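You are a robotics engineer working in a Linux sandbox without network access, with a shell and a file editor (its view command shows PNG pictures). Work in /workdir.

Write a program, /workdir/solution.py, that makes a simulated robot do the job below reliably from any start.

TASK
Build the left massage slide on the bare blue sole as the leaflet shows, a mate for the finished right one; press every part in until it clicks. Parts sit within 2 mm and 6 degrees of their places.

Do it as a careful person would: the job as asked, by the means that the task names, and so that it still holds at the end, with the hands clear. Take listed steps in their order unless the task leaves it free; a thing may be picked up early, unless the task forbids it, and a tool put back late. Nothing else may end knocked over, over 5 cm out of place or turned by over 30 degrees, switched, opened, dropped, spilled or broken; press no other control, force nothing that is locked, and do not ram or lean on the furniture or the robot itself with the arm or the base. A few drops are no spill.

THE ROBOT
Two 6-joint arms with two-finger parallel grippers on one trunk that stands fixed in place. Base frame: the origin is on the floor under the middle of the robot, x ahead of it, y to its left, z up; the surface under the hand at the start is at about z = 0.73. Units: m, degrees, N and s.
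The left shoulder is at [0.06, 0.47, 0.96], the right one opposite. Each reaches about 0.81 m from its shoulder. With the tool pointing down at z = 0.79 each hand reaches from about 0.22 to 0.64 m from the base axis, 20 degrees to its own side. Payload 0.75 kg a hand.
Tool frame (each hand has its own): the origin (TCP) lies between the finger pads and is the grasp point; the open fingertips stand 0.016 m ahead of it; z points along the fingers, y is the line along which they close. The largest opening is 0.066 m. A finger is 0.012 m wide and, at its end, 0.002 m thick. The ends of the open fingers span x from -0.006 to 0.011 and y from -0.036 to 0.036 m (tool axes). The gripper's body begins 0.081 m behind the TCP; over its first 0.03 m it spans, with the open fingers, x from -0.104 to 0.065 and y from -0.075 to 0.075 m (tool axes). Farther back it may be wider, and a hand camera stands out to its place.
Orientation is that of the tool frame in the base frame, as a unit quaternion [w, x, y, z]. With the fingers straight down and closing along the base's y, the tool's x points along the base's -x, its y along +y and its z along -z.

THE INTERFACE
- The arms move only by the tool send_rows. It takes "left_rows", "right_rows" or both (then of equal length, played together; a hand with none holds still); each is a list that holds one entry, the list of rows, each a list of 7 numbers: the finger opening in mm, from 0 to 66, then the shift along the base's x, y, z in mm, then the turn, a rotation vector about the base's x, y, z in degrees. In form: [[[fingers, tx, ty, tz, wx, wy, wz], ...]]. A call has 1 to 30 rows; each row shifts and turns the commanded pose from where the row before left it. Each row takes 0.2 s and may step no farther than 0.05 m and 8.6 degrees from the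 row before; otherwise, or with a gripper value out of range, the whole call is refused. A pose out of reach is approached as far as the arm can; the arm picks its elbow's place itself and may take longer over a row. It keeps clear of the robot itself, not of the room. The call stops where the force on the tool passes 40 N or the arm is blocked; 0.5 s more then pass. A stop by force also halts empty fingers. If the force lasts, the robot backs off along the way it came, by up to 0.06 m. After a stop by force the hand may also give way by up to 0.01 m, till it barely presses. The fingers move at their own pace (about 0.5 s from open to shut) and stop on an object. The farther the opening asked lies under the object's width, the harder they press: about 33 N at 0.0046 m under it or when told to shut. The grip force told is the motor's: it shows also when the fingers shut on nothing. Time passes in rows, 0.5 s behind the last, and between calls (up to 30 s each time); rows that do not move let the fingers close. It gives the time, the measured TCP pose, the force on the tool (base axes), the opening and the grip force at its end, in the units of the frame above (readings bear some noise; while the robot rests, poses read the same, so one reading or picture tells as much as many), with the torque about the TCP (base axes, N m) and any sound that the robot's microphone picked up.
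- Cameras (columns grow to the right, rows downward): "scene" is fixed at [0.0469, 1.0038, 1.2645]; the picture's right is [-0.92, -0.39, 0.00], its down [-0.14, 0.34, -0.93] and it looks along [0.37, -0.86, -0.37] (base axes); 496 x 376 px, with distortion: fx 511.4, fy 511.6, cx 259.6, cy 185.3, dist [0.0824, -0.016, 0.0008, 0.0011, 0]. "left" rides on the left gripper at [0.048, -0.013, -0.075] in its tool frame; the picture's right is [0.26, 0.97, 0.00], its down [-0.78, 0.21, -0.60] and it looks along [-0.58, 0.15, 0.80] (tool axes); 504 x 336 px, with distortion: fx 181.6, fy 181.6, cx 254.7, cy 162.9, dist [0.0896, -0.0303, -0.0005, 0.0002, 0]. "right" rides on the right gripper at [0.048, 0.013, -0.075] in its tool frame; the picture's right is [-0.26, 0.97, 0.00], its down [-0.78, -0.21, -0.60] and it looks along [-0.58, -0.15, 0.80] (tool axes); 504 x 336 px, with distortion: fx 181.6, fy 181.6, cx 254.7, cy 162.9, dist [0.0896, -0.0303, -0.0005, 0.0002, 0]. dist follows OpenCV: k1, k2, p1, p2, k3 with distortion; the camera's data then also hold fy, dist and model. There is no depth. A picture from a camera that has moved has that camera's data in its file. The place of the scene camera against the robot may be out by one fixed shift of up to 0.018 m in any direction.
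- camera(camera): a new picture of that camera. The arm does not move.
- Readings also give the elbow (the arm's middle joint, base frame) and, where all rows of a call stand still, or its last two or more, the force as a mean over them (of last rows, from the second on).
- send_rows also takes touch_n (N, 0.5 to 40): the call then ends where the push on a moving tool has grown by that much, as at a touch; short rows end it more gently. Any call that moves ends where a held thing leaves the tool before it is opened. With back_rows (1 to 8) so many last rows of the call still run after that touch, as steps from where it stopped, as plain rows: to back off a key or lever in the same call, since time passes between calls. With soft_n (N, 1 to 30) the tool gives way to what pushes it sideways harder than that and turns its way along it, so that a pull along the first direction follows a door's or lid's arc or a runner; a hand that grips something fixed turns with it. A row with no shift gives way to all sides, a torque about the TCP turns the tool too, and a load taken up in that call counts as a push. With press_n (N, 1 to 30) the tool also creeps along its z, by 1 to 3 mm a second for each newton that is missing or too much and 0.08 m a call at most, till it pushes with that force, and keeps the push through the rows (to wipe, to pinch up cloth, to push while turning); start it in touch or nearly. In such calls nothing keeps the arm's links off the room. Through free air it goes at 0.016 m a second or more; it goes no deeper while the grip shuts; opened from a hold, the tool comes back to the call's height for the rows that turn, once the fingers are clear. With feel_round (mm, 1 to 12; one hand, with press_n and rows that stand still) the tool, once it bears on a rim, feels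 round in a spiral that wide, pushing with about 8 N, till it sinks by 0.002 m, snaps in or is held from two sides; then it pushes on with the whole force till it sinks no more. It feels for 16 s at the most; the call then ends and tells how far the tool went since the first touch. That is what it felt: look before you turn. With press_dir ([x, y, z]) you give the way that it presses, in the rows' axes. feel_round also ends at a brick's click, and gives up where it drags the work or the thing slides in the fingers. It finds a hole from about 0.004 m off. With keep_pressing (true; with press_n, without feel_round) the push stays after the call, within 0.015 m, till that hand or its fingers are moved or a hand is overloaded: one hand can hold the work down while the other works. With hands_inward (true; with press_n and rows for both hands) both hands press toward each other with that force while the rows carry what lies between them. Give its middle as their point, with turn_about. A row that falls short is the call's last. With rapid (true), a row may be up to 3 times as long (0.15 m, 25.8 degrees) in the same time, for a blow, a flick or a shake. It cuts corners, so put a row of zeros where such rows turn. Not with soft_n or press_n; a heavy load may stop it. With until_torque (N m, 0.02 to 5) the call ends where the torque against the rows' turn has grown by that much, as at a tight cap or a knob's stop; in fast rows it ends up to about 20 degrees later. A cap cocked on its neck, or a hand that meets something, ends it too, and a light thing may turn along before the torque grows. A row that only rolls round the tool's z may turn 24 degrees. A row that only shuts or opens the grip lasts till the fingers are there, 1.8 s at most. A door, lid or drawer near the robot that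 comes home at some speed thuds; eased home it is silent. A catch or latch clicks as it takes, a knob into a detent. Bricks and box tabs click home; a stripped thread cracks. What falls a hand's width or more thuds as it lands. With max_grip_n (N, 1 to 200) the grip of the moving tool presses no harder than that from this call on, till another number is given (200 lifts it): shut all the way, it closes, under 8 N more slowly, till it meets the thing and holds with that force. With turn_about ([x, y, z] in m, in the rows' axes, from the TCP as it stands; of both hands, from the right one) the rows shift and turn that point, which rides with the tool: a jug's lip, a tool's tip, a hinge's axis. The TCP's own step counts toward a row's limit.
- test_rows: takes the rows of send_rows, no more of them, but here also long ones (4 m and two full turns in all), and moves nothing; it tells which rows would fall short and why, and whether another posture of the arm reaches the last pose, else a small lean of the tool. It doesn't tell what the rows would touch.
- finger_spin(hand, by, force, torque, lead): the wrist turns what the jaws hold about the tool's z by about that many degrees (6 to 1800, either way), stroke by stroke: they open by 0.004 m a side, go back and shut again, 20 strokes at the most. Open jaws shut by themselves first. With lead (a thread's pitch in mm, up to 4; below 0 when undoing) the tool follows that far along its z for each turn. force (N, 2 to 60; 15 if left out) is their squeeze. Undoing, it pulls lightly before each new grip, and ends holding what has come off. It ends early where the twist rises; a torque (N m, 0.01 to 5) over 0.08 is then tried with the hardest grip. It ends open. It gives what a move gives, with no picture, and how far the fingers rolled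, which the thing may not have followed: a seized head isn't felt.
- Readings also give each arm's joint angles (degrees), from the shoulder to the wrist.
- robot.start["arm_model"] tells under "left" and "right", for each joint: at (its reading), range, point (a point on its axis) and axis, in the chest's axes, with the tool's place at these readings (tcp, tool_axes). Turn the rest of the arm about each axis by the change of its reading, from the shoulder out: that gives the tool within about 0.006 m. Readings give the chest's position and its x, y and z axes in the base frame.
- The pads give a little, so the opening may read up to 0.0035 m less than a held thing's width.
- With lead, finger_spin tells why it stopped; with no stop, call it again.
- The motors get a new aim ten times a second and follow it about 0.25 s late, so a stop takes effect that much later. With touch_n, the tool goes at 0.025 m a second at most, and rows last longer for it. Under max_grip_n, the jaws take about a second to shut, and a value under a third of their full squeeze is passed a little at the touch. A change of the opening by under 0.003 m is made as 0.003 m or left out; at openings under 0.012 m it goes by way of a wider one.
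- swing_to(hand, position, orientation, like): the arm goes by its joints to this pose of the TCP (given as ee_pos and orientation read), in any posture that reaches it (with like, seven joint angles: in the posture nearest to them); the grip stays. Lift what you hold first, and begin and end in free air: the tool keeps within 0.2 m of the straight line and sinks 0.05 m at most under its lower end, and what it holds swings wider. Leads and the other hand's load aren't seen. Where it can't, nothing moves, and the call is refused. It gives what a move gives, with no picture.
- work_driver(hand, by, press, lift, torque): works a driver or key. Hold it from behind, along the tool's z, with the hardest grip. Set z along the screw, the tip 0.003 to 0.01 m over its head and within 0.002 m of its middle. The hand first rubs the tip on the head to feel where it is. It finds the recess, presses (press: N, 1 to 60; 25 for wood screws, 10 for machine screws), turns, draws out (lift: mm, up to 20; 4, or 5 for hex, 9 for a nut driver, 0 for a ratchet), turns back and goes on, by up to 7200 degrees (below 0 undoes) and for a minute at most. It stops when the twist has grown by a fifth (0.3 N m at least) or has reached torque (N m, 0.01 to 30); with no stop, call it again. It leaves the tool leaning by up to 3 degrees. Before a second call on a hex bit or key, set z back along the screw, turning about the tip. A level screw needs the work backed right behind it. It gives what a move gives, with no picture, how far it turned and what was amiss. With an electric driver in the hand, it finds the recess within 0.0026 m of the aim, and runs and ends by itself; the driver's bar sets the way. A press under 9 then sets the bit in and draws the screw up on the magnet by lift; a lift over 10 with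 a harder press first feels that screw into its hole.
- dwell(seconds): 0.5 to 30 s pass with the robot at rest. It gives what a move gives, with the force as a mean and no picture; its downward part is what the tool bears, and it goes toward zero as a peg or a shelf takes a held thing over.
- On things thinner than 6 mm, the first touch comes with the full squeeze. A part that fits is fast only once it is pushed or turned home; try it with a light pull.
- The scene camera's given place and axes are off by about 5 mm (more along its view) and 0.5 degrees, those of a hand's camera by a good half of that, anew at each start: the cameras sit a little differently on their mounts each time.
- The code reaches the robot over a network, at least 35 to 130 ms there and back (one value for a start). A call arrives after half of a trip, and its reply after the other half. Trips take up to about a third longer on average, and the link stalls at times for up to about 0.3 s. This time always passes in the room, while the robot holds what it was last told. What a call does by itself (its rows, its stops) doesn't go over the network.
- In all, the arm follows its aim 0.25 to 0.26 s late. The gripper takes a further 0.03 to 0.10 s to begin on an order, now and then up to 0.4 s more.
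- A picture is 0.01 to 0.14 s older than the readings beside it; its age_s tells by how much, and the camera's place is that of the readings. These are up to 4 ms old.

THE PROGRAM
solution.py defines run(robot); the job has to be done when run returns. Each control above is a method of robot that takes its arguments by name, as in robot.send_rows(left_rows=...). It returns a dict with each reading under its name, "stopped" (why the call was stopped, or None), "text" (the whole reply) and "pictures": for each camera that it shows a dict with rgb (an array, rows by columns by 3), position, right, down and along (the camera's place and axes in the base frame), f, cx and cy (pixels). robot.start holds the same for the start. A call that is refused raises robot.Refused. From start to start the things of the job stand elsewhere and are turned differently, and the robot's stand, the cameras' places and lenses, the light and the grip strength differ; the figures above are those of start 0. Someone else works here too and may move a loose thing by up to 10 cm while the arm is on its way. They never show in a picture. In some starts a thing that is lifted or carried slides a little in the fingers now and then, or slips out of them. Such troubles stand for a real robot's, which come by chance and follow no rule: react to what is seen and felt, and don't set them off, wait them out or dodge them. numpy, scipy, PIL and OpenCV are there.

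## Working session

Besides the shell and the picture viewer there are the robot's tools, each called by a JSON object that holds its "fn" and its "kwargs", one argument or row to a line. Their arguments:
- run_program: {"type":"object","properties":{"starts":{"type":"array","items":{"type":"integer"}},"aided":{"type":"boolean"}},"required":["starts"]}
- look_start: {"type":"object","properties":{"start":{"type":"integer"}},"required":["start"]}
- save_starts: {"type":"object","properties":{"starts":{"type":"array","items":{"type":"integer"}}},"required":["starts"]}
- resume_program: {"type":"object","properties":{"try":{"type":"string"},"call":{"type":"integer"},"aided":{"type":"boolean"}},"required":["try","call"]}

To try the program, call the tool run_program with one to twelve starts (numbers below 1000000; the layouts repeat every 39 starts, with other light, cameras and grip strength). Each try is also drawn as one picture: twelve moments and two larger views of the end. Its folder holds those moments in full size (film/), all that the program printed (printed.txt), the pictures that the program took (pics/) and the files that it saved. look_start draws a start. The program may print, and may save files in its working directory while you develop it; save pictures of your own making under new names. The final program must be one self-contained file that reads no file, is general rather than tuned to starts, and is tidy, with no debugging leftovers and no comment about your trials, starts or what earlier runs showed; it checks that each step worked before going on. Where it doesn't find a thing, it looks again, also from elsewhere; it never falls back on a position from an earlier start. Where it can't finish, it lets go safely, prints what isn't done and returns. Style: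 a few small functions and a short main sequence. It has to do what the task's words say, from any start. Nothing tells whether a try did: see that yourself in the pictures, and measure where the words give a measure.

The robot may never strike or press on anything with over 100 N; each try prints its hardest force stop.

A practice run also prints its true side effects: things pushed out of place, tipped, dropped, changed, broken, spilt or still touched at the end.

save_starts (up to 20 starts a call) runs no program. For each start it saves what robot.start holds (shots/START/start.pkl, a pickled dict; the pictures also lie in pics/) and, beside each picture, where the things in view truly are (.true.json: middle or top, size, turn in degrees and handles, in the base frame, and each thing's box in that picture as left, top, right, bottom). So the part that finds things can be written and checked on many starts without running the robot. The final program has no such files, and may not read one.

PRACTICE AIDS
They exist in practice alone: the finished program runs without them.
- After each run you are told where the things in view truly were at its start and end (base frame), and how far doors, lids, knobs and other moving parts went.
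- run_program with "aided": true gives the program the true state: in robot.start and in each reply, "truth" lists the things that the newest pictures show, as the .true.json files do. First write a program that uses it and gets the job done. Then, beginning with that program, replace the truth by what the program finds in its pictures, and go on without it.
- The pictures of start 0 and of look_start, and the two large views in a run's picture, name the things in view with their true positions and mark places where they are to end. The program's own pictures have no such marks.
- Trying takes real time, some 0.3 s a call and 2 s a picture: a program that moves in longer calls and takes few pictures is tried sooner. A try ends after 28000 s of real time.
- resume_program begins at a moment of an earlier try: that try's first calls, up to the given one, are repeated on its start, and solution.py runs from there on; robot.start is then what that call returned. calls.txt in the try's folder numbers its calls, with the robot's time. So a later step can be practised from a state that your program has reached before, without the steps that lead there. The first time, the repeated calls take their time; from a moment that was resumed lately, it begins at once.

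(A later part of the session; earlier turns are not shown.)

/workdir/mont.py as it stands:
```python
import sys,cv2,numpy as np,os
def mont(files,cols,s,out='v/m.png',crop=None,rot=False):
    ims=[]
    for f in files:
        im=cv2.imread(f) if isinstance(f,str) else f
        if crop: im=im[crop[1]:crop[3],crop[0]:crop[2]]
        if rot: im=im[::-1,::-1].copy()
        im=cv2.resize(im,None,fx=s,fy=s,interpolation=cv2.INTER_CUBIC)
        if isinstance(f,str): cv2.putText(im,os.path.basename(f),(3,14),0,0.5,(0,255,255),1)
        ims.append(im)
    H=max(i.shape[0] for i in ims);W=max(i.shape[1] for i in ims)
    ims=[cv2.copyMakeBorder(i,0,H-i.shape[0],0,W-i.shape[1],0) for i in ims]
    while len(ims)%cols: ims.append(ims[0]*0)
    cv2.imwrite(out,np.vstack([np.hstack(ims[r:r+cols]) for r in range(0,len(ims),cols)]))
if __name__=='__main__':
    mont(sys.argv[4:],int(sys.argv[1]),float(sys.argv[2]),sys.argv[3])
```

{"fn": "run_program", "kwargs": {
  "starts": [123,126,128,132,133,134,135,138,140,141,142,143]
}}

```text
start 123: the program ran to its end; ended at 1105 s after 662 calls; force stops 0; side effects: none; picture: runs/028_start123/film.png
truly, at the start (base frame, m): bare blue sole middle [0.467, -0.112, 0.74], turned 168.0 degrees; heel cushion middle [0.611, -0.335, 0.74], turned -178.0 degrees; arch pad middle [0.627, 0.242, 0.743], turned -177.0 degrees; toe ridge middle [0.618, 0.121, 0.742], turned -177.0 degrees; red massage stud middle [0.476, 0.253, 0.743], turned -177.0 degrees; yellow massage stud middle [0.526, 0.256, 0.743], turned -177.0 degrees; red massage stud middle [0.479, 0.204, 0.743], turned -177.0 degrees; yellow massage stud middle [0.528, 0.206, 0.743], turned -177.0 degrees; green massage stud middle [0.576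, 0.259, 0.743], turned -177.0 degrees; yellow massage stud middle [0.531, 0.156, 0.743], turned -177.0 degrees; green massage stud middle [0.578, 0.209, 0.743], turned -177.0 degrees; red massage stud middle [0.481, 0.154, 0.743], turned -177.0 degrees; green massage stud middle [0.581, 0.159, 0.743], turned -177.0 degrees; low slide strap middle [0.466, -0.317, 0.756], turned 172.0 degrees; tall slide strap middle [0.47, -0.455, 0.764], turned 175.0 degrees; flower charm middle [0.483, 0.104, 0.742], turned -177.0 degrees
truly, at the end (base frame, m): bare blue sole middle [0.467, -0.105, 0.74], turned 168.0 degrees; heel cushion middle [0.486, -0.013, 0.749], turned 162.0 degrees; arch pad middle [0.455, -0.08, 0.752], turned -12.0 degrees; toe ridge middle [0.444, -0.206, 0.751], turned 169.0 degrees; red massage stud middle [0.491, -0.088, 0.751], turned -42.0 degrees; yellow massage stud middle [0.432, -0.141, 0.751], turned -116.0 degrees; yellow massage stud middle [0.486, -0.152, 0.751], turned -51.0 degrees; green massage stud middle [0.459, -0.146, 0.751], turned -76.0 degrees; green massage stud middle [0.497, -0.058, 0.751], turned -73.0 degrees; red massage stud middle [0.48, -0.182, 0.751], turned -60.0 degrees; green massage stud middle [0.485, -0.117, 0.751], turned -152.0 degrees; low slide strap middle [0.455, -0.164, 0.767], turned -12.0 degrees; tall slide strap middle [0.465, -0.119, 0.774], turned -12.0 degrees; flower charm middle [0.455, -0.164, 0.794], turned 168.0 degrees; star charm middle [0.464, -0.119, 0.809], turned 169.0 degrees; parts board middle [0.555, 0.185, 0.736], turned -89.0 degrees
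done 16 slid 1 real 1780

start 126: the program ran to its end; ended at 1089 s after 663 calls; force stops 0; side effects: none; picture: runs/028_start126/film.png
truly, at the start (base frame, m): bare blue sole middle [0.505, -0.068, 0.74], turned -176.0 degrees; heel cushion middle [0.646, -0.294, 0.74], turned -170.0 degrees; arch pad middle [0.587, 0.287, 0.743], turned -165.0 degrees; toe ridge middle [0.603, 0.167, 0.742], turned -165.0 degrees; red massage stud middle [0.437, 0.268, 0.743], turned -165.0 degrees; yellow massage stud middle [0.485, 0.281, 0.743], turned -165.0 degrees; red massage stud middle [0.45, 0.219, 0.743], turned -165.0 degrees; yellow massage stud middle [0.498, 0.232, 0.743], turned -165.0 degrees; green massage stud middle [0.533, 0.293, 0.743], turned -165.0 degrees; yellow massage stud middle [0.511, 0.184, 0.743], turned -165.0 degrees; green massage stud middle [0.546, 0.245, 0.743], turned -165.0 degrees; red massage stud middle [0.462, 0.171, 0.743], turned -165.0 degrees; green massage stud middle [0.559, 0.197, 0.743], turned -165.0 degrees; low slide strap middle [0.513, -0.278, 0.756], turned -173.0 degrees; tall slide strap middle [0.574, -0.444, 0.764], turned 160.0 degrees; flower charm middle [0.474, 0.123, 0.742], turned -165.0 degrees
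truly, at the end (base frame, m): bare blue sole middle [0.516, -0.083, 0.74], turned -179.0 degrees; heel cushion middle [0.514, 0.011, 0.749], turned -179.0 degrees; arch pad middle [0.499, -0.061, 0.752], turned 2.0 degrees; toe ridge middle [0.516, -0.186, 0.751], turned -179.0 degrees; red massage stud middle [0.536, -0.06, 0.751], turned 7.0 degrees; yellow massage stud middle [0.489, -0.125, 0.751], turned -49.0 degrees; red massage stud middle [0.49, -0.156, 0.751], turned -86.0 degrees; yellow massage stud middle [0.545, -0.124, 0.751], turned -28.0 degrees; green massage stud middle [0.517, -0.125, 0.751], turned -48.0 degrees; yellow massage stud middle [0.518, -0.156, 0.751], turned -58.0 degrees; green massage stud middle [0.535, -0.03, 0.751], turned -29.0 degrees; red massage stud middle [0.546, -0.155, 0.751], turned -26.0 degrees; low slide strap middle [0.518, -0.143, 0.767], turned 1.0 degrees; tall slide strap middle [0.517, -0.097, 0.774], turned 1.0 degrees; flower charm middle [0.517, -0.143, 0.794], turned -179.0 degrees; star charm middle [0.516, -0.097, 0.809], turned -179.0 degrees
done 16 slid 0 real 1774

start 128: the program ran to its end; ended at 1132 s after 665 calls; force stops 0; side effects: none; picture: runs/028_start128/film.png
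truly, at the start (base frame, m): bare blue sole middle [0.495, -0.116, 0.74], turned -167.0 degrees; heel cushion middle [0.573, -0.337, 0.74], turned 179.0 degrees; arch pad middle [0.573, 0.224, 0.743], turned -175.0 degrees; toe ridge middle [0.568, 0.103, 0.742], turned -175.0 degrees; red massage stud middle [0.422, 0.232, 0.743], turned -175.0 degrees; yellow massage stud middle [0.472, 0.236, 0.743], turned -175.0 degrees; red massage stud middle [0.426, 0.182, 0.743], turned -175.0 degrees; yellow massage stud middle [0.476, 0.186, 0.743], turned -175.0 degrees; green massage stud middle [0.522, 0.24, 0.743], turned -175.0 degrees; yellow massage stud middle [0.48, 0.136, 0.743], turned -175.0 degrees; green massage stud middle [0.526, 0.19, 0.743], turned -175.0 degrees; red massage stud middle [0.43, 0.132, 0.743], turned -175.0 degrees; green massage stud middle [0.53, 0.14, 0.743], turned -175.0 degrees; low slide strap middle [0.459, -0.338, 0.756], turned -152.0 degrees; tall slide strap middle [0.463, -0.457, 0.764], turned -166.0 degrees; flower charm middle [0.433, 0.082, 0.742], turned -175.0 degrees
truly, at the end (base frame, m): bare blue sole middle [0.498, -0.124, 0.74], turned -168.0 degrees; heel cushion middle [0.478, -0.032, 0.749], turned 153.0 degrees; arch pad middle [0.477, -0.106, 0.752], turned 12.0 degrees; toe ridge middle [0.516, -0.225, 0.751], turned -168.0 degrees; red massage stud middle [0.513, -0.098, 0.751], turned -175.0 degrees; yellow massage stud middle [0.479, -0.171, 0.751], turned -148.0 degrees; red massage stud middle [0.485, -0.201, 0.751], turned -100.0 degrees; yellow massage stud middle [0.534, -0.159, 0.751], turned -156.0 degrees; green massage stud middle [0.506, -0.165, 0.751], turned -158.0 degrees; yellow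 massage stud middle [0.513, -0.195, 0.751], turned -143.0 degrees; green massage stud middle [0.507, -0.069, 0.751], turned -172.0 degrees; red massage stud middle [0.54, -0.19, 0.751], turned -159.0 degrees; green massage stud middle [0.519, -0.128, 0.751], turned -129.0 degrees; low slide strap middle [0.51, -0.183, 0.767], turned 11.0 degrees; tall slide strap middle [0.501, -0.138, 0.774], turned 12.0 degrees; flower charm middle [0.509, -0.183, 0.794], turned -168.0 degrees
the sole is not where it was: trying again
done 16 slid 0 real 1900

start 132: the program ran to its end; ended at 1118 s after 684 calls; force stops 0; side effects: none; picture: runs/028_start132/film.png
truly, at the start (base frame, m): bare blue sole middle [0.473, -0.122, 0.74], turned -164.0 degrees; heel cushion middle [0.612, -0.306, 0.74], turned -155.0 degrees; arch pad middle [0.546, 0.203, 0.743], turned 158.0 degrees; toe ridge middle [0.488, 0.097, 0.742], turned 158.0 degrees; red massage stud middle [0.414, 0.277, 0.743], turned 158.0 degrees; yellow massage stud middle [0.461, 0.259, 0.743], turned 158.0 degrees; red massage stud middle [0.396, 0.231, 0.743], turned 158.0 degrees; yellow massage stud middle [0.442, 0.212, 0.743], turned 158.0 degrees; green massage stud middle [0.507, 0.24, 0.743], turned 158.0 degrees; yellow massage stud middle [0.424, 0.166, 0.743], turned 158.0 degrees; green massage stud middle [0.489, 0.194, 0.743], turned 158.0 degrees; red massage stud middle [0.377, 0.184, 0.743], turned 158.0 degrees; green massage stud middle [0.47, 0.147, 0.743], turned 158.0 degrees; low slide strap middle [0.422, -0.32, 0.756], turned -179.0 degrees; tall slide strap middle [0.594, -0.399, 0.764], turned -170.0 degrees; flower charm middle [0.358, 0.138, 0.742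], turned 158.0 degrees
truly, at the end (base frame, m): bare blue sole middle [0.471, -0.125, 0.74], turned -164.0 degrees; heel cushion middle [0.446, -0.035, 0.749], turned -131.0 degrees; arch pad middle [0.449, -0.109, 0.752], turned 16.0 degrees; toe ridge middle [0.496, -0.225, 0.751], turned -164.0 degrees; red massage stud middle [0.485, -0.099, 0.751], turned -45.0 degrees; yellow massage stud middle [0.456, -0.173, 0.751], turned -164.0 degrees; red massage stud middle [0.464, -0.203, 0.751], turned -125.0 degrees; yellow massage stud middle [0.51, -0.158, 0.751], turned 166.0 degrees; green massage stud middle [0.483, -0.166, 0.751], turned -173.0 degrees; yellow massage stud middle [0.491, -0.196, 0.751], turned -174.0 degrees; green massage stud middle [0.477, -0.07, 0.751], turned -174.0 degrees; red massage stud middle [0.518, -0.188, 0.751], turned 154.0 degrees; green massage stud middle [0.493, -0.128, 0.751], turned -164.0 degrees; low slide strap middle [0.488, -0.183, 0.767], turned 15.0 degrees; tall slide strap middle [0.475, -0.139, 0.774], turned 15.0 degrees; flower charm middle [0.487, -0.183, 0.794], turned -165.0 degrees
done 16 slid 0 real 1889

start 133: the program ran to its end; ended at 1136 s after 699 calls; force stops 0; side effects: none; picture: runs/028_start133/film.png
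truly, at the start (base frame, m): bare blue sole middle [0.465, -0.107, 0.74], turned 178.0 degrees; heel cushion middle [0.537, -0.309, 0.74], turned 157.0 degrees; arch pad middle [0.593, 0.243, 0.743], turned -169.0 degrees; toe ridge middle [0.602, 0.122, 0.742], turned -169.0 degrees; red massage stud middle [0.442, 0.234, 0.743], turned -169.0 degrees; yellow massage stud middle [0.491, 0.243, 0.743], turned -169.0 degrees; red massage stud middle [0.452, 0.185, 0.743], turned -169.0 degrees; yellow massage stud middle [0.501, 0.194, 0.743], turned -169.0 degrees; green massage stud middle [0.541, 0.253, 0.743], turned -169.0 degrees; yellow massage stud middle [0.511, 0.145, 0.743], turned -169.0 degrees; green massage stud middle [0.55, 0.204, 0.743], turned -169.0 degrees; red massage stud middle [0.462, 0.135, 0.743], turned -169.0 degrees; green massage stud middle [0.56, 0.155, 0.743], turned -169.0 degrees; low slide strap middle [0.4, -0.325, 0.756], turned 145.0 degrees; tall slide strap middle [0.53, -0.438, 0.764], turned -169.0 degrees; flower charm middle [0.471, 0.086, 0.742], turned -169.0 degrees
truly, at the end (base frame, m): bare blue sole middle [0.462, -0.111, 0.74], turned 177.0 degrees; heel cushion middle [0.467, -0.017, 0.749], turned -112.0 degrees; arch pad middle [0.446, -0.088, 0.752], turned -3.0 degrees; toe ridge middle [0.454, -0.213, 0.751], turned 177.0 degrees; red massage stud middle [0.483, -0.09, 0.751], turned -32.0 degrees; yellow massage stud middle [0.432, -0.151, 0.751], turned -83.0 degrees; red massage stud middle [0.43, -0.182, 0.751], turned -104.0 degrees; yellow massage stud middle [0.488, -0.154, 0.751], turned -62.0 degrees; green massage stud middle [0.46, -0.152, 0.751], turned -72.0 degrees; yellow massage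 stud middle [0.458, -0.183, 0.751], turned -98.0 degrees; green massage stud middle [0.485, -0.06, 0.751], turned -153.0 degrees; red massage stud middle [0.486, -0.185, 0.751], turned -163.0 degrees; green massage stud middle [0.482, -0.12, 0.751], turned -83.0 degrees; low slide strap middle [0.459, -0.17, 0.767], turned -4.0 degrees; tall slide strap middle [0.461, -0.125, 0.774], turned -3.0 degrees; flower charm middle [0.458, -0.17, 0.794], turned 177.0 degrees
done 16 slid 0 real 1954

start 134: the program ran to its end; ended at 1198 s after 755 calls; force stops 0; side effects: none; picture: runs/028_start134/film.png
truly, at the start (base frame, m): bare blue sole middle [0.475, -0.116, 0.74], turned 153.0 degrees; heel cushion middle [0.66, -0.356, 0.74], turned -164.0 degrees; arch pad middle [0.623, 0.241, 0.743], turned 178.0 degrees; toe ridge middle [0.604, 0.122, 0.742], turned 178.0 degrees; red massage stud middle [0.473, 0.266, 0.743], turned 178.0 degrees; yellow massage stud middle [0.523, 0.264, 0.743], turned 178.0 degrees; red massage stud middle [0.472, 0.216, 0.743], turned 178.0 degrees; yellow massage stud middle [0.522, 0.215, 0.743], turned 178.0 degrees; green massage stud middle [0.573, 0.263, 0.743], turned 178.0 degrees; yellow massage stud middle [0.52, 0.165, 0.743], turned 178.0 degrees; green massage stud middle [0.572, 0.213, 0.743], turned 178.0 degrees; red massage stud middle [0.47, 0.166, 0.743], turned 178.0 degrees; green massage stud middle [0.57, 0.163, 0.743], turned 178.0 degrees; low slide strap middle [0.397, -0.337, 0.756], turned 148.0 degrees; tall slide strap middle [0.524, -0.33, 0.764], turned -169.0 degrees; flower charm middle [0.468, 0.116, 0.742], turned 178.0 degrees
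truly, at the end (base frame, m): bare blue sole middle [0.474, -0.114, 0.74], turned 153.0 degrees; heel cushion middle [0.517, -0.03, 0.749], turned -111.0 degrees; arch pad middle [0.469, -0.086, 0.752], turned -27.0 degrees; toe ridge middle [0.424, -0.204, 0.751], turned 152.0 degrees; red massage stud middle [0.502, -0.103, 0.751], turned 133.0 degrees; yellow massage stud middle [0.43, -0.138, 0.751], turned -147.0 degrees; red massage stud middle [0.416, -0.166, 0.751], turned -147.0 degrees; yellow massage stud middle [0.48, -0.164, 0.751], turned 161.0 degrees; green massage stud middle [0.455, -0.151, 0.751], turned -176.0 degrees; yellow massage stud middle [0.44, -0.178, 0.751], turned -162.0 degrees; green massage stud middle [0.516, -0.077, 0.751], turned 159.0 degrees; red massage stud middle [0.465, -0.191, 0.751], turned 174.0 degrees; low slide strap middle [0.446, -0.167, 0.767], turned -28.0 degrees; tall slide strap middle [0.468, -0.126, 0.774], turned -28.0 degrees; flower charm middle [0.446, -0.167, 0.794], turned 152.0 degrees; star charm middle [0.467, -0.126, 0.809], turned 153.0 degrees
the low strap is not where it was: trying again
done 16 slid 0 real 1983

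start 135: the program ran to its end; ended at 1029 s after 622 calls; force stops 0; side effects: none; picture: runs/028_start135/film.png
truly, at the start (base frame, m): bare blue sole middle [0.454, -0.13, 0.74], turned -168.0 degrees; heel cushion middle [0.638, -0.337, 0.74], turned 156.0 degrees; arch pad middle [0.565, 0.23, 0.743], turned -177.0 degrees; toe ridge middle [0.558, 0.109, 0.742], turned -177.0 degrees; red massage stud middle [0.415, 0.241, 0.743], turned -177.0 degrees; yellow massage stud middle [0.464, 0.244, 0.743], turned -177.0 degrees; red massage stud middle [0.418, 0.191, 0.743], turned -177.0 degrees; yellow massage stud middle [0.467, 0.194, 0.743], turned -177.0 degrees; green massage stud middle [0.514, 0.247, 0.743], turned -177.0 degrees; yellow massage stud middle [0.47, 0.144, 0.743], turned -177.0 degrees; green massage stud middle [0.517, 0.197, 0.743], turned -177.0 degrees; red massage stud middle [0.421, 0.141, 0.743], turned -177.0 degrees; green massage stud middle [0.52, 0.147, 0.743], turned -177.0 degrees; low slide strap middle [0.474, -0.324, 0.756], turned -161.0 degrees; tall slide strap middle [0.418, -0.42, 0.764], turned 146.0 degrees; flower charm middle [0.423, 0.091, 0.742], turned -177.0 degrees
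truly, at the end (base frame, m): bare blue sole middle [0.443, -0.131, 0.74], turned -168.0 degrees; heel cushion middle [0.423, -0.039, 0.749], turned -161.0 degrees; arch pad middle [0.421, -0.113, 0.752], turned 12.0 degrees; toe ridge middle [0.462, -0.232, 0.751], turned -168.0 degrees; red massage stud middle [0.458, -0.105, 0.751], turned -21.0 degrees; yellow massage stud middle [0.424, -0.178, 0.751], turned -100.0 degrees; red massage stud middle [0.431, -0.208, 0.751], turned -67.0 degrees; yellow massage stud middle [0.479, -0.166, 0.751], turned -26.0 degrees; green massage stud middle [0.452, -0.172, 0.751], turned -46.0 degrees; yellow massage stud middle [0.458, -0.203, 0.751], turned -77.0 degrees; green massage stud middle [0.451, -0.076, 0.751], turned -28.0 degrees; green massage stud middle [0.464, -0.135, 0.751], turned -37.0 degrees; low slide strap middle [0.455, -0.19, 0.767], turned 12.0 degrees; tall slide strap middle [0.446, -0.145, 0.774], turned 12.0 degrees; flower charm middle [0.455, -0.19, 0.794], turned -169.0 degrees; star charm middle [0.445, -0.145, 0.809], turned -167.0 degrees
done 16 slid 0 real 1650

start 138: the program ran to its end; ended at 1079 s after 670 calls; force stops 0; side effects: none; picture: runs/028_start138/film.png
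truly, at the start (base frame, m): bare blue sole middle [0.476, -0.131, 0.74], turned 170.0 degrees; heel cushion middle [0.628, -0.33, 0.74], turned 148.0 degrees; arch pad middle [0.581, 0.194, 0.743], turned 158.0 degrees; toe ridge middle [0.522, 0.088, 0.742], turned 158.0 degrees; red massage stud middle [0.45, 0.269, 0.743], turned 158.0 degrees; yellow massage stud middle [0.496, 0.25, 0.743], turned 158.0 degrees; red massage stud middle [0.431, 0.223, 0.743], turned 158.0 degrees; yellow massage stud middle [0.477, 0.204, 0.743], turned 158.0 degrees; green massage stud middle [0.542, 0.231, 0.743], turned 158.0 degrees; yellow massage stud middle [0.458, 0.158, 0.743], turned 158.0 degrees; green massage stud middle [0.523, 0.185, 0.743], turned 158.0 degrees; red massage stud middle [0.412, 0.176, 0.743], turned 158.0 degrees; green massage stud middle [0.504, 0.139, 0.743], turned 158.0 degrees; low slide strap middle [0.435, -0.348, 0.756], turned 167.0 degrees; tall slide strap middle [0.587, -0.422, 0.764], turned -158.0 degrees; flower charm middle [0.392, 0.13, 0.742], turned 158.0 degrees
truly, at the end (base frame, m): bare blue sole middle [0.467, -0.134, 0.74], turned 170.0 degrees; heel cushion middle [0.483, -0.042, 0.749], turned 178.0 degrees; arch pad middle [0.454, -0.11, 0.752], turned 170.0 degrees; toe ridge middle [0.446, -0.235, 0.751], turned 171.0 degrees; yellow massage stud middle [0.432, -0.171, 0.751], turned -108.0 degrees; red massage stud middle [0.427, -0.201, 0.751], turned -150.0 degrees; yellow massage stud middle [0.487, -0.181, 0.751], turned -79.0 degrees; green massage stud middle [0.46, -0.176, 0.751], turned -120.0 degrees; yellow massage stud middle [0.454, -0.206, 0.751], turned -101.0 degrees; green massage stud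 middle [0.496, -0.087, 0.751], turned -80.0 degrees; red massage stud middle [0.482, -0.211, 0.751], turned -79.0 degrees; green massage stud middle [0.485, -0.146, 0.751], turned -69.0 degrees; low slide strap middle [0.457, -0.193, 0.767], turned -10.0 degrees; tall slide strap middle [0.464, -0.148, 0.774], turned -10.0 degrees; flower charm middle [0.456, -0.193, 0.794], turned 171.0 degrees; star charm middle [0.463, -0.148, 0.809], turned 170.0 degrees
done 16 slid 0 real 1733

start 140: the program ran to its end; ended at 186 s after 114 calls; force stops 0; side effects: none; picture: runs/028_start140/film.png
truly, at the start (base frame, m): bare blue sole middle [0.466, -0.125, 0.74], turned -155.0 degrees; heel cushion middle [0.645, -0.321, 0.74], turned -168.0 degrees; arch pad middle [0.59, 0.197, 0.743], turned 162.0 degrees; toe ridge middle [0.54, 0.087, 0.742], turned 162.0 degrees; red massage stud middle [0.453, 0.262, 0.743], turned 162.0 degrees; yellow massage stud middle [0.501, 0.247, 0.743], turned 162.0 degrees; red massage stud middle [0.438, 0.214, 0.743], turned 162.0 degrees; yellow massage stud middle [0.486, 0.199, 0.743], turned 162.0 degrees; green massage stud middle [0.549, 0.232, 0.743], turned 162.0 degrees; yellow massage stud middle [0.471, 0.151, 0.743], turned 162.0 degrees; green massage stud middle [0.534, 0.184, 0.743], turned 162.0 degrees; red massage stud middle [0.423, 0.166, 0.743], turned 162.0 degrees; green massage stud middle [0.519, 0.136, 0.743], turned 162.0 degrees; low slide strap middle [0.475, -0.348, 0.756], turned -163.0 degrees; tall slide strap middle [0.44, -0.412, 0.764], turned -179.0 degrees; flower charm middle [0.408, 0.119, 0.742], turned 162.0 degrees
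truly, at the end (base frame, m): bare blue sole middle [0.466, -0.125, 0.74], turned -155.0 degrees; heel cushion middle [0.645, -0.321, 0.74], turned -168.0 degrees; arch pad middle [0.59, 0.197, 0.743], turned 162.0 degrees; toe ridge middle [0.54, 0.087, 0.742], turned 162.0 degrees; red massage stud middle [0.453, 0.262, 0.743], turned 162.0 degrees; yellow massage stud middle [0.501, 0.247, 0.743], turned 162.0 degrees; red massage stud middle [0.438, 0.214, 0.743], turned 162.0 degrees; yellow massage stud middle [0.486, 0.199, 0.743], turned 162.0 degrees; green massage stud middle [0.549, 0.232, 0.743], turned 162.0 degrees; yellow massage stud middle [0.471, 0.151, 0.743], turned 162.0 degrees; green massage stud middle [0.534, 0.184, 0.743], turned 162.0 degrees; red massage stud middle [0.423, 0.166, 0.743], turned 162.0 degrees; green massage stud middle [0.519, 0.136, 0.743], turned 162.0 degrees; low slide strap middle [0.475, -0.348, 0.756], turned -163.0 degrees; tall slide strap middle [0.44, -0.412, 0.764], turned -179.0 degrees; flower charm middle [0.408, 0.119, 0.742], turned 162.0 degrees
the sole is not to be found: trying again
the sole is not to be found: trying again
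the sole is not to be found: trying again
the sole is not to be found: trying again
the sole is not to be found: trying again
the sole is not to be found: trying again
the sole is not to be found: trying again
Stopped: the sole is not to be found. Not done: heel cushion, toe ridge, arch pad, red stud at 28, -75, yellow stud at 0, -75, red stud at -28, -75, yellow stud at 28, -44, green stud at 0, -44, yellow stud at -28, -44, green stud at 20, -10, red stud at 20, 20, green stud at 20, 50, low strap, tall strap, flower, star
done 0 slid 0 real 294

start 141: the program ran to its end; ended at 1066 s after 646 calls; force stops 0; side effects: none; picture: runs/028_start141/film.png
truly, at the start (base frame, m): bare blue sole middle [0.459, -0.145, 0.74], turned -174.0 degrees; heel cushion middle [0.595, -0.321, 0.74], turned -155.0 degrees; arch pad middle [0.508, 0.25, 0.743], turned -175.0 degrees; toe ridge middle [0.503, 0.129, 0.742], turned -175.0 degrees; red massage stud middle [0.357, 0.257, 0.743], turned -175.0 degrees; yellow massage stud middle [0.406, 0.261, 0.743], turned -175.0 degrees; red massage stud middle [0.361, 0.207, 0.743], turned -175.0 degrees; yellow massage stud middle [0.411, 0.211, 0.743], turned -175.0 degrees; green massage stud middle [0.456, 0.266, 0.743], turned -175.0 degrees; yellow massage stud middle [0.415, 0.162, 0.743], turned -175.0 degrees; green massage stud middle [0.46, 0.216, 0.743], turned -175.0 degrees; red massage stud middle [0.365, 0.157, 0.743], turned -175.0 degrees; green massage stud middle [0.465, 0.166, 0.743], turned -175.0 degrees; low slide strap middle [0.441, -0.349, 0.756], turned 167.0 degrees; tall slide strap middle [0.575, -0.425, 0.764], turned -157.0 degrees; flower charm middle [0.368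, 0.108, 0.742], turned -175.0 degrees
truly, at the end (base frame, m): bare blue sole middle [0.451, -0.151, 0.74], turned -174.0 degrees; heel cushion middle [0.44, -0.057, 0.749], turned -135.0 degrees; arch pad middle [0.431, -0.131, 0.752], turned 7.0 degrees; toe ridge middle [0.459, -0.253, 0.751], turned -173.0 degrees; red massage stud middle [0.468, -0.127, 0.751], turned 7.0 degrees; yellow massage stud middle [0.428, -0.196, 0.751], turned -23.0 degrees; red massage stud middle [0.431, -0.226, 0.751], turned -34.0 degrees; yellow massage stud middle [0.483, -0.189, 0.751], turned -24.0 degrees; green massage stud middle [0.455, -0.192, 0.751], turned -33.0 degrees; yellow massage stud middle [0.459, -0.223, 0.751], turned -44.0 degrees; green massage stud middle [0.465, -0.097, 0.751], turned -4.0 degrees; red massage stud middle [0.487, -0.22, 0.751], turned -17.0 degrees; green massage stud middle [0.471, -0.156, 0.751], turned -32.0 degrees; low slide strap middle [0.457, -0.21, 0.767], turned 6.0 degrees; tall slide strap middle [0.452, -0.165, 0.774], turned 6.0 degrees; flower charm middle [0.457, -0.21, 0.794], turned -175.0 degrees
done 16 slid 0 real 1747

start 142: the program ran to its end; ended at 1082 s after 658 calls; force stops 0; side effects: none; picture: runs/028_start142/film.png
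truly, at the start (base frame, m): bare blue sole middle [0.488, -0.121, 0.74], turned -167.0 degrees; heel cushion middle [0.692, -0.313, 0.74], turned 177.0 degrees; arch pad middle [0.613, 0.209, 0.743], turned 152.0 degrees; toe ridge middle [0.543, 0.11, 0.742], turned 152.0 degrees; red massage stud middle [0.49, 0.298, 0.743], turned 152.0 degrees; yellow massage stud middle [0.534, 0.274, 0.743], turned 152.0 degrees; red massage stud middle [0.466, 0.253, 0.743], turned 152.0 degrees; yellow massage stud middle [0.511, 0.23, 0.743], turned 152.0 degrees; green massage stud middle [0.578, 0.25, 0.743], turned 152.0 degrees; yellow massage stud middle [0.487, 0.186, 0.743], turned 152.0 degrees; green massage stud middle [0.555, 0.206, 0.743], turned 152.0 degrees; red massage stud middle [0.443, 0.209, 0.743], turned 152.0 degrees; green massage stud middle [0.531, 0.162, 0.743], turned 152.0 degrees; low slide strap middle [0.503, -0.352, 0.756], turned 179.0 degrees; tall slide strap middle [0.507, -0.457, 0.764], turned -173.0 degrees; flower charm middle [0.419, 0.165, 0.742], turned 152.0 degrees
truly, at the end (base frame, m): bare blue sole middle [0.482, -0.131, 0.74], turned -168.0 degrees; heel cushion middle [0.462, -0.039, 0.749], turned -125.0 degrees; arch pad middle [0.461, -0.113, 0.752], turned -167.0 degrees; toe ridge middle [0.502, -0.232, 0.751], turned -168.0 degrees; red massage stud middle [0.497, -0.105, 0.751], turned 133.0 degrees; yellow massage stud middle [0.464, -0.178, 0.751], turned -148.0 degrees; red massage stud middle [0.471, -0.208, 0.751], turned -138.0 degrees; yellow massage stud middle [0.519, -0.166, 0.751], turned 153.0 degrees; green massage stud middle [0.492, -0.172, 0.751], turned -177.0 degrees; yellow massage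 stud middle [0.498, -0.202, 0.751], turned -177.0 degrees; green massage stud middle [0.491, -0.076, 0.751], turned 175.0 degrees; red massage stud middle [0.526, -0.196, 0.751], turned 143.0 degrees; green massage stud middle [0.504, -0.135, 0.751], turned -168.0 degrees; low slide strap middle [0.495, -0.19, 0.767], turned 12.0 degrees; tall slide strap middle [0.486, -0.145, 0.774], turned 12.0 degrees; flower charm middle [0.495, -0.19, 0.794], turned -166.0 degrees
done 16 slid 0 real 1805

start 143: the program ran to its end; ended at 1108 s after 692 calls; force stops 0; side effects: none; picture: runs/028_start143/film.png
truly, at the start (base frame, m): bare blue sole middle [0.463, -0.127, 0.74], turned -161.0 degrees; heel cushion middle [0.669, -0.332, 0.74], turned 162.0 degrees; arch pad middle [0.565, 0.192, 0.743], turned 163.0 degrees; toe ridge middle [0.515, 0.082, 0.742], turned 163.0 degrees; red massage stud middle [0.427, 0.255, 0.743], turned 163.0 degrees; yellow massage stud middle [0.475, 0.241, 0.743], turned 163.0 degrees; red massage stud middle [0.413, 0.208, 0.743], turned 163.0 degrees; yellow massage stud middle [0.461, 0.193, 0.743], turned 163.0 degrees; green massage stud middle [0.523, 0.226, 0.743], turned 163.0 degrees; yellow massage stud middle [0.446, 0.145, 0.743], turned 163.0 degrees; green massage stud middle [0.508, 0.178, 0.743], turned 163.0 degrees; red massage stud middle [0.398, 0.16, 0.743], turned 163.0 degrees; green massage stud middle [0.494, 0.13, 0.743], turned 163.0 degrees; low slide strap middle [0.505, -0.314, 0.756], turned 165.0 degrees; tall slide strap middle [0.572, -0.432, 0.764], turned -152.0 degrees; flower charm middle [0.383, 0.112, 0.742], turned 163.0 degrees
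truly, at the end (base frame, m): bare blue sole middle [0.452, -0.128, 0.74], turned -161.0 degrees; heel cushion middle [0.422, -0.039, 0.749], turned 140.0 degrees; arch pad middle [0.429, -0.112, 0.752], turned 19.0 degrees; toe ridge middle [0.482, -0.226, 0.751], turned -160.0 degrees; red massage stud middle [0.464, -0.1, 0.751], turned -19.0 degrees; yellow massage stud middle [0.439, -0.176, 0.751], turned -71.0 degrees; red massage stud middle [0.449, -0.206, 0.751], turned -112.0 degrees; yellow massage stud middle [0.492, -0.159, 0.751], turned -52.0 degrees; green massage stud middle [0.466, -0.167, 0.751], turned -73.0 degrees; yellow massage stud middle [0.475, -0.197, 0.751], turned -51.0 degrees; green massage stud middle [0.455, -0.072, 0.751], turned -32.0 degrees; green massage stud middle [0.474, -0.129, 0.751], turned -61.0 degrees; low slide strap middle [0.471, -0.184, 0.767], turned 18.0 degrees; tall slide strap middle [0.457, -0.141, 0.774], turned 18.0 degrees; flower charm middle [0.471, -0.185, 0.794], turned -161.0 degrees; star charm middle [0.456, -0.141, 0.809], turned -162.0 degrees
done 16 slid 0 real 1792
```

```bash
cd /workdir && head -30 runs/028_start140/log.txt && ls runs/028_start140 | head -20; ls runs/028_start140/pics | head; python - <<'E'
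from mont import mont
import glob
fs=sorted(glob.glob('runs/028_start140/d0*.jpg'))[:6]
print(fs)
mont(fs,2,0.8)
E
```

```text
== survey  after call 0 real 0
  calibrate left 44.5 -12.3 -72.6 -31.4 -23.8 72.2
  calibrate right 45.9 12.8 -73.3 -25.8 -33.3 100.5
  match sole 0.13 478.7 -139.8 739.0 -163.6 -3.4 6.5 d1 [0.13 n1015]
  match sole 0.09 528.2 -241.1 771.3 26.1 -5.5 -2.0 d2 [0.09 n1019]
  match sole 0.24 478.8 -191.6 770.9 33.2 5.6 6.1 d3 [0.24 n1012]
  match sole 0.12 473.9 -106.8 742.1 -162.6 6.4 4.3 d4 [0.12 n1019]
  match sole 0.17 517.7 -249.6 751.5 -147.2 -5.5 3.4 d5 [0.17 n1015]
  match sole 0.23 543.2 -117.9 757.0 60.2 -4.4 7.3 d6 [0.24 n1014]
the sole is not to be found: trying again
  calibrate left 44.4 -12.4 -72.6 -31.4 -23.8 72.1
  calibrate right 45.9 12.8 -73.3 -25.8 -33.3 100.5
  match sole 0.16 529.7 -246.6 753.6 -152.3 -0.4 6.1 d7 [0.17 n1020]
  match sole 0.12 521.0 -215.3 764.3 30.7 4.7 -0.1 d8 [0.12 n1017]
  match sole 0.16 524.6 -241.0 749.7 -150.5 -2.3 5.9 d9 [0.16 n1018]
  match sole 0.21 482.7 -134.0 740.5 28.0 -2.3 7.3 d10 [0.21 n1019]
  match sole 0.16 513.0 -242.0 743.9 -149.8 4.4 -1.2 d11 [0.16 n1022]
  match sole 0.13 482.6 -103.7 758.3 -162.8 6.2 5.2 d12 [0.13 n1018]
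the sole is not to be found: trying again
  calibrate left 44.4 -12.4 -72.6 -31.4 -23.8 72.1
  calibrate right 45.9 12.8 -73.3 -25.8 -33.3 100.5
  match sole 0.15 529.3 -245.9 753.7 -152.1 -0.1 5.9 d13 [0.15 n1022]
  match sole 0.15 531.3 -241.0 754.5 -152.4 -1.7 6.7 d14 [0.15 n1021]
  match sole 0.16 523.4 -241.9 751.9 -150.9 -1.0 6.8 d15 [0.16 n1018]
  match sole 0.14 473.0 -106.0 742.9 -162.9 6.7 5.9 d16 [0.14 n1019]
  match sole 0.16 486.3 -178.4 747.1 -156.8 -6.0 0.7 d17 [0.16 n985]
  match sole 0.24 542.9 -118.4 755.5 60.3 -4.2 7.6 d18 [0.24 n1016]
the sole is not to be found: trying again
  calibrate left 44.4 -12.4 -72.6 -31.4 -23.8 72.1
  calibrate right 45.9 12.8 -73.2 -25.8 -33.3 100.5
calls.txt
cp0.pkl
d001_matchsole.jpg
d002_matchsole.jpg
d003_matchsole.jpg
d004_matchsole.jpg
d005_matchsole.jpg
d006_matchsole.jpg
d007_matchsole.jpg
d008_matchsole.jpg
d009_matchsole.jpg
d010_matchsole.jpg
d011_matchsole.jpg
d012_matchsole.jpg
d013_matchsole.jpg
d014_matchsole.jpg
d015_matchsole.jpg
d016_matchsole.jpg
d017_matchsole.jpg
d018_matchsole.jpg
000_left.json
000_left.png
000_right.json
000_right.png
000_scene.json
000_scene.png
001_left.json
001_left.png
002_right.json
002_right.png
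['runs/028_start140/d001_matchsole.jpg', 'runs/028_start140/d002_matchsole.jpg', 'runs/028_start140/d003_matchsole.jpg', 'runs/028_start140/d004_matchsole.jpg', 'runs/028_start140/d005_matchsole.jpg', 'runs/028_start140/d006_matchsole.jpg']
```

```bash
cd /workdir && python tab.py 028; grep -c "" runs/028_*/log.txt; grep -h "match" runs/028_*/log.txt | awk '{print $2,$3,$4}' | sort | uniq -c | awk '$2=="sole"' | tr '\n' ';'
```

```text
runs/028_start123/log.txt
   heel cushion 48 25 tries 1 7 sup [0.77, 0.91, 0.92] slip [-0.2, -0.1, -0.4, -0.1, 0.7, 0.2] [1.2, -0.3, 1.1, 0.0, -1.6, -0.2] ('-1.6', '-1.5', '-0.4') 18 Dcushion
   green stud at 20, 50 17 30 tries 1 15 sup [0.98, 0.96, 0.96] slip [-0.2, -0.2, -2.2, -0.4, -0.1, -0.0] [-0.1, -0.3, -2.2, -0.3, -0.1, -0.0] ('-0.8', '-0.4', '0.4') 12 D50
   flower 24 15 tries 1 8 sup [0.96, 0.94, 0.98] slip [-2.2, -0.8, -0.5, 0.0, 2.5, -15.0] [-2.3, -0.9, -0.4, 0.0, 2.5, -14.8] ('0.3', '0.1', '-1.1') 20 Dflower
runs/028_start126/log.txt
   heel cushion 48 30 tries 1 10 sup [0.86, 0.86, 0.88] slip [0.4, -0.0, -0.2, -0.8, 1.7, 0.2] [2.6, 0.5, 1.9, 0.1, -1.1, -0.1] ('-1.6', '-0.8', '-0.1') 19 Dcushion
   toe ridge 15 20 tries 1 13 sup [0.77, 0.57, 0.61] slip [0.2, -0.1, -0.2, -0.0, 0.2, 0.4] [0.1, 0.0, -0.2, 0.0, 0.2, 0.5] ('-0.7', '-0.1', '-0.0') 27 Dridge
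runs/028_start128/log.txt
   heel cushion 48 20 tries 1 6 sup [0.75, 0.8, 0.92] slip [0.2, 0.2, 0.0, -0.4, 0.0, -0.1] [0.5, 1.1, 1.6, 1.2, -0.5, 0.0] ('-3.3', '-2.3', '-0.2') 25 Dcushion
runs/028_start132/log.txt
   heel cushion 48 15 tries 1 9 sup [0.76, 0.86, 0.97] slip [0.1, -0.0, 0.2, -0.1, 0.0, 0.1] [1.1, 0.0, 1.9, -0.0, -1.2, 0.0] ('-1.7', '-0.6', '-0.5') 21 Dcushion
   flower 24 10 tries 2 22 sup [0.98, 0.98, 0.98] slip [-0.6, 0.2, 0.7, -0.1, 0.1, -0.4] [-0.3, 0.3, 0.5, 0.2, -0.2, -0.0] ('-0.4', '0.5', '0.4') 20 Dflower
runs/028_start133/log.txt
   heel cushion 48 20 tries 1 13 sup [0.78, 0.82, 0.93] slip [0.4, -0.2, 0.1, -0.2, 0.0, -0.1] [1.0, -1.0, 1.5, -1.3, -1.5, -0.1] ('-2.0', '-1.4', '-0.7') 19 Dcushion
   toe ridge 15 25 tries 2 23 sup [0.64, 0.59, 0.63] slip [0.5, -0.3, -0.1, 0.0, -0.4, 0.2] [0.7, -0.3, -0.5, 0.0, -0.5, 0.2] ('-1.4', '-0.4', '-0.4') 20 Dridge
   green stud at 20, -1 17 20 tries 2 25 sup [0.95, 0.82, 0.92] slip [0.2, -1.0, -0.9, -0.5, -0.3, -0.0] [0.2, -0.9, -0.7, -0.5, -0.3, -0.0] ('-1.2', '-0.8', '-0.9') 14 D-10
   star 24 25 tries 1 8 sup [0.57, 0.6, 0.59] slip [0.8, -0.3, 0.1, -0.1, 0.2, -1.0] [0.7, -0.3, 0.1, -0.0, 0.0, -1.2] ('-0.8', '-0.1', '-0.3') 19 Dstar
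runs/028_start134/log.txt
   heel cushion 48 25 tries 1 8 sup [0.8, 0.86, 0.92] slip [0.3, 0.2, 0.3, -0.7, 0.4, -0.1] [1.5, 1.0, 2.0, 0.6, -0.9, -0.1] ('-0.7', '-1.1', '0.6') 20 Dcushion
   red stud at -28, -75 17 5 tries 2 18 sup [0.91, 0.85, 0.84] slip [-0.1, -0.5, -0.4, 0.1, 0.3, -0.0] [-0.2, -0.4, -0.2, 0.0, 0.1, -0.0] ('-1.5', '0.6', '0.4') 18 D-75
   green stud at 0, -44 17 10 tries 2 19 sup [0.97, 0.78, 0.87] slip [0.4, -0.5, -0.6, -0.0, -0.1, -0.0] [0.2, -0.3, -0.3, -0.0, -0.0, 0.0] ('-4.0', '-0.4', '-1.3') 13 D-44
   yellow stud at -28,  17 5 tries 2 19 sup [0.94, 0.88, 0.81] slip [-0.4, -0.4, -0.4, 0.1, 0.2, -0.0] [-0.7, -0.1, 0.6, 0.0, 0.1, -0.0] ('-0.8', '0.1', '-0.2') 20 D-44
   star 24 15 tries 4 37 sup [0.91, 0.93, 0.91] slip [0.8, -0.4, -0.3, -0.1, 0.0, 0.6] [0.8, -0.4, -0.3, -0.1, 0.0, 0.6] ('-3.0', '-0.3', '-1.1') 19 Dstar
runs/028_start135/log.txt
   heel cushion 48 15 tries 1 11 sup [0.68, 0.82, 0.99] slip [0.2, -0.1, 0.3, -0.2, 0.4, 0.0] [1.3, -0.2, 1.8, -0.3, -0.9, 0.3] ('-1.3', '-0.8', '0.4') 19 Dcushion
runs/028_start138/log.txt
   heel cushion 48 15 tries 1 8 sup [0.74, 0.81, 0.98] slip [0.2, -0.1, -0.1, 0.0, -0.0, -0.0] [1.3, 0.8, 2.0, 0.4, -0.7, 0.0] ('-1.3', '-2.6', '0.4') 22 Dcushion
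   arch pad 54 20 tries 1 11 sup [1.0, 1.0, 1.0] slip [0.2, -0.2, -0.3, -0.1, -0.0, 0.3] [0.2, -0.0, -0.0, -0.7, 0.0, 0.1] ('0.6', '-0.2', '0.7') 20 Dpad
   flower 24 10 tries 2 16 sup [1.0, 0.98, 0.95] slip [-0.7, -0.3, 0.7, -0.1, 0.1, -0.5] [-0.5, -0.1, 0.5, 0.1, -0.2, -0.8] ('-0.5', '-0.8', '0.4') 14 Dflower
runs/028_start140/log.txt
runs/028_start141/log.txt
   heel cushion 48 10 tries 1 13 sup [0.76, 0.84, 0.95] slip [0.0, -0.0, -0.1, 0.0, -0.0, -0.0] [-0.9, -0.6, 1.4, -0.1, 0.3, -0.1] ('-0.7', '-2.1', '-0.8') 26 Dcushion
   toe ridge 15 10 tries 1 9 sup [0.97, 0.97, 1.0] slip [-0.2, -0.3, -2.2, 0.0, 0.3, 0.4] [-0.2, -0.3, -2.2, 0.1, 0.2, 0.2] ('-1.3', '-0.8', '0.8') 18 Dridge
   star 24 20 tries 1 8 sup [0.87, 0.82, 0.76] slip [1.7, -0.1, 0.2, -0.1, 0.5, -0.1] [1.7, -0.2, 0.2, -0.1, 0.3, -0.1] ('-0.4', '-0.4', '-0.4') 21 Dstar
runs/028_start142/log.txt
   heel cushion 48 25 tries 1 13 sup [0.71, 0.97, 0.84] slip [0.0, -0.3, -0.2, -0.7, 0.2, -0.1] [0.6, 1.5, 1.6, 1.6, -0.5, 0.2] ('-1.8', '-0.8', '0.7') 20 Dcushion
   arch pad 54 20 tries 1 14 sup [1.0, 1.0, 1.0] slip [0.1, 0.3, 0.2, 0.3, -0.0, 0.5] [0.1, 0.5, 0.6, -1.0, 0.1, 0.3] ('-0.1', '0.6', '0.0') 19 Dpad
runs/028_start143/log.txt
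   yellow stud at 28, - 17 20 tries 1 8 sup [0.89, 0.9, 0.79] slip [0.2, 0.6, -1.4, -0.5, -0.1, 0.0] [0.1, 0.3, -1.5, -0.4, -0.1, 0.0] ('0.3', '-0.2', '0.9') 15 D-44
   flower 24 15 tries 2 23 sup [0.97, 1.0, 0.95] slip [-0.0, -0.6, 0.2, -0.0, -0.0, -0.1] [0.2, -0.4, 0.0, 0.2, -0.3, -0.6] ('-0.6', '-0.4', '0.1') 18 Dflower
runs/028_start123/log.txt:305
runs/028_start126/log.txt:302
runs/028_start128/log.txt:315
runs/028_start132/log.txt:303
runs/028_start133/log.txt:314
runs/028_start134/log.txt:333
runs/028_start135/log.txt:300
runs/028_start138/log.txt:308
runs/028_start140/log.txt:73
runs/028_start141/log.txt:304
runs/028_start142/log.txt:304
runs/028_start143/log.txt:304
      1 sole 0.08 518.9;      1 sole 0.09 528.2;      1 sole 0.09 530.1;      1 sole 0.09 530.4;      1 sole 0.09 538.3;      1 sole 0.1 473.5;      1 sole 0.11 473.2;      1 sole 0.12 473.9;      1 sole 0.12 474.0;      1 sole 0.12 488.3;      1 sole 0.12 521.0;      1 sole 0.12 524.6;      1 sole 0.13 478.7;      1 sole 0.13 482.6;      1 sole 0.13 483.2;      1 sole 0.14 473.0;      1 sole 0.14 526.8;      1 sole 0.14 532.4;      1 sole 0.15 485.7;      1 sole 0.15 487.0;      1 sole 0.15 523.7;      1 sole 0.15 524.3;      1 sole 0.15 529.3;      1 sole 0.15 531.3;      1 sole 0.15 531.6;      1 sole 0.16 486.3;      1 sole 0.16 512.9;      1 sole 0.16 513.0;      1 sole 0.16 523.4;      1 sole 0.16 524.6;      1 sole 0.16 525.5;      1 sole 0.16 525.7;      1 sole 0.16 525.8;      1 sole 0.16 528.9;      1 sole 0.16 529.7;      1 sole 0.16 530.0;      1 sole 0.17 300.3;      1 sole 0.17 512.5;      1 sole 0.17 517.7;      1 sole 0.17 524.8;      1 sole 0.17 529.4;      1 sole 0.18 402.4;      1 sole 0.19 482.0;      1 sole 0.2 250.6;      1 sole 0.21 482.7;      1 sole 0.23 543.2;      1 sole 0.24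 478.8;      1 sole 0.24 542.9;      1 sole 0.24 543.1;      1 sole 0.24 543.5;      1 sole 0.25 543.0;      1 sole 0.47 403.5;      1 sole 0.85 405.1;      1 sole 0.97 517.6;      1 sole 0.98 469.2;      1 sole 0.99 446.0;      1 sole 0.99 452.1;      1 sole 0.99 456.5;      1 sole 0.99 468.1;      1 sole 0.99 470.5;      1 sole 0.99 476.2;      1 sole 0.99 482.8;      1 sole 0.99 484.3;      1 sole 0.99 504.5;
```

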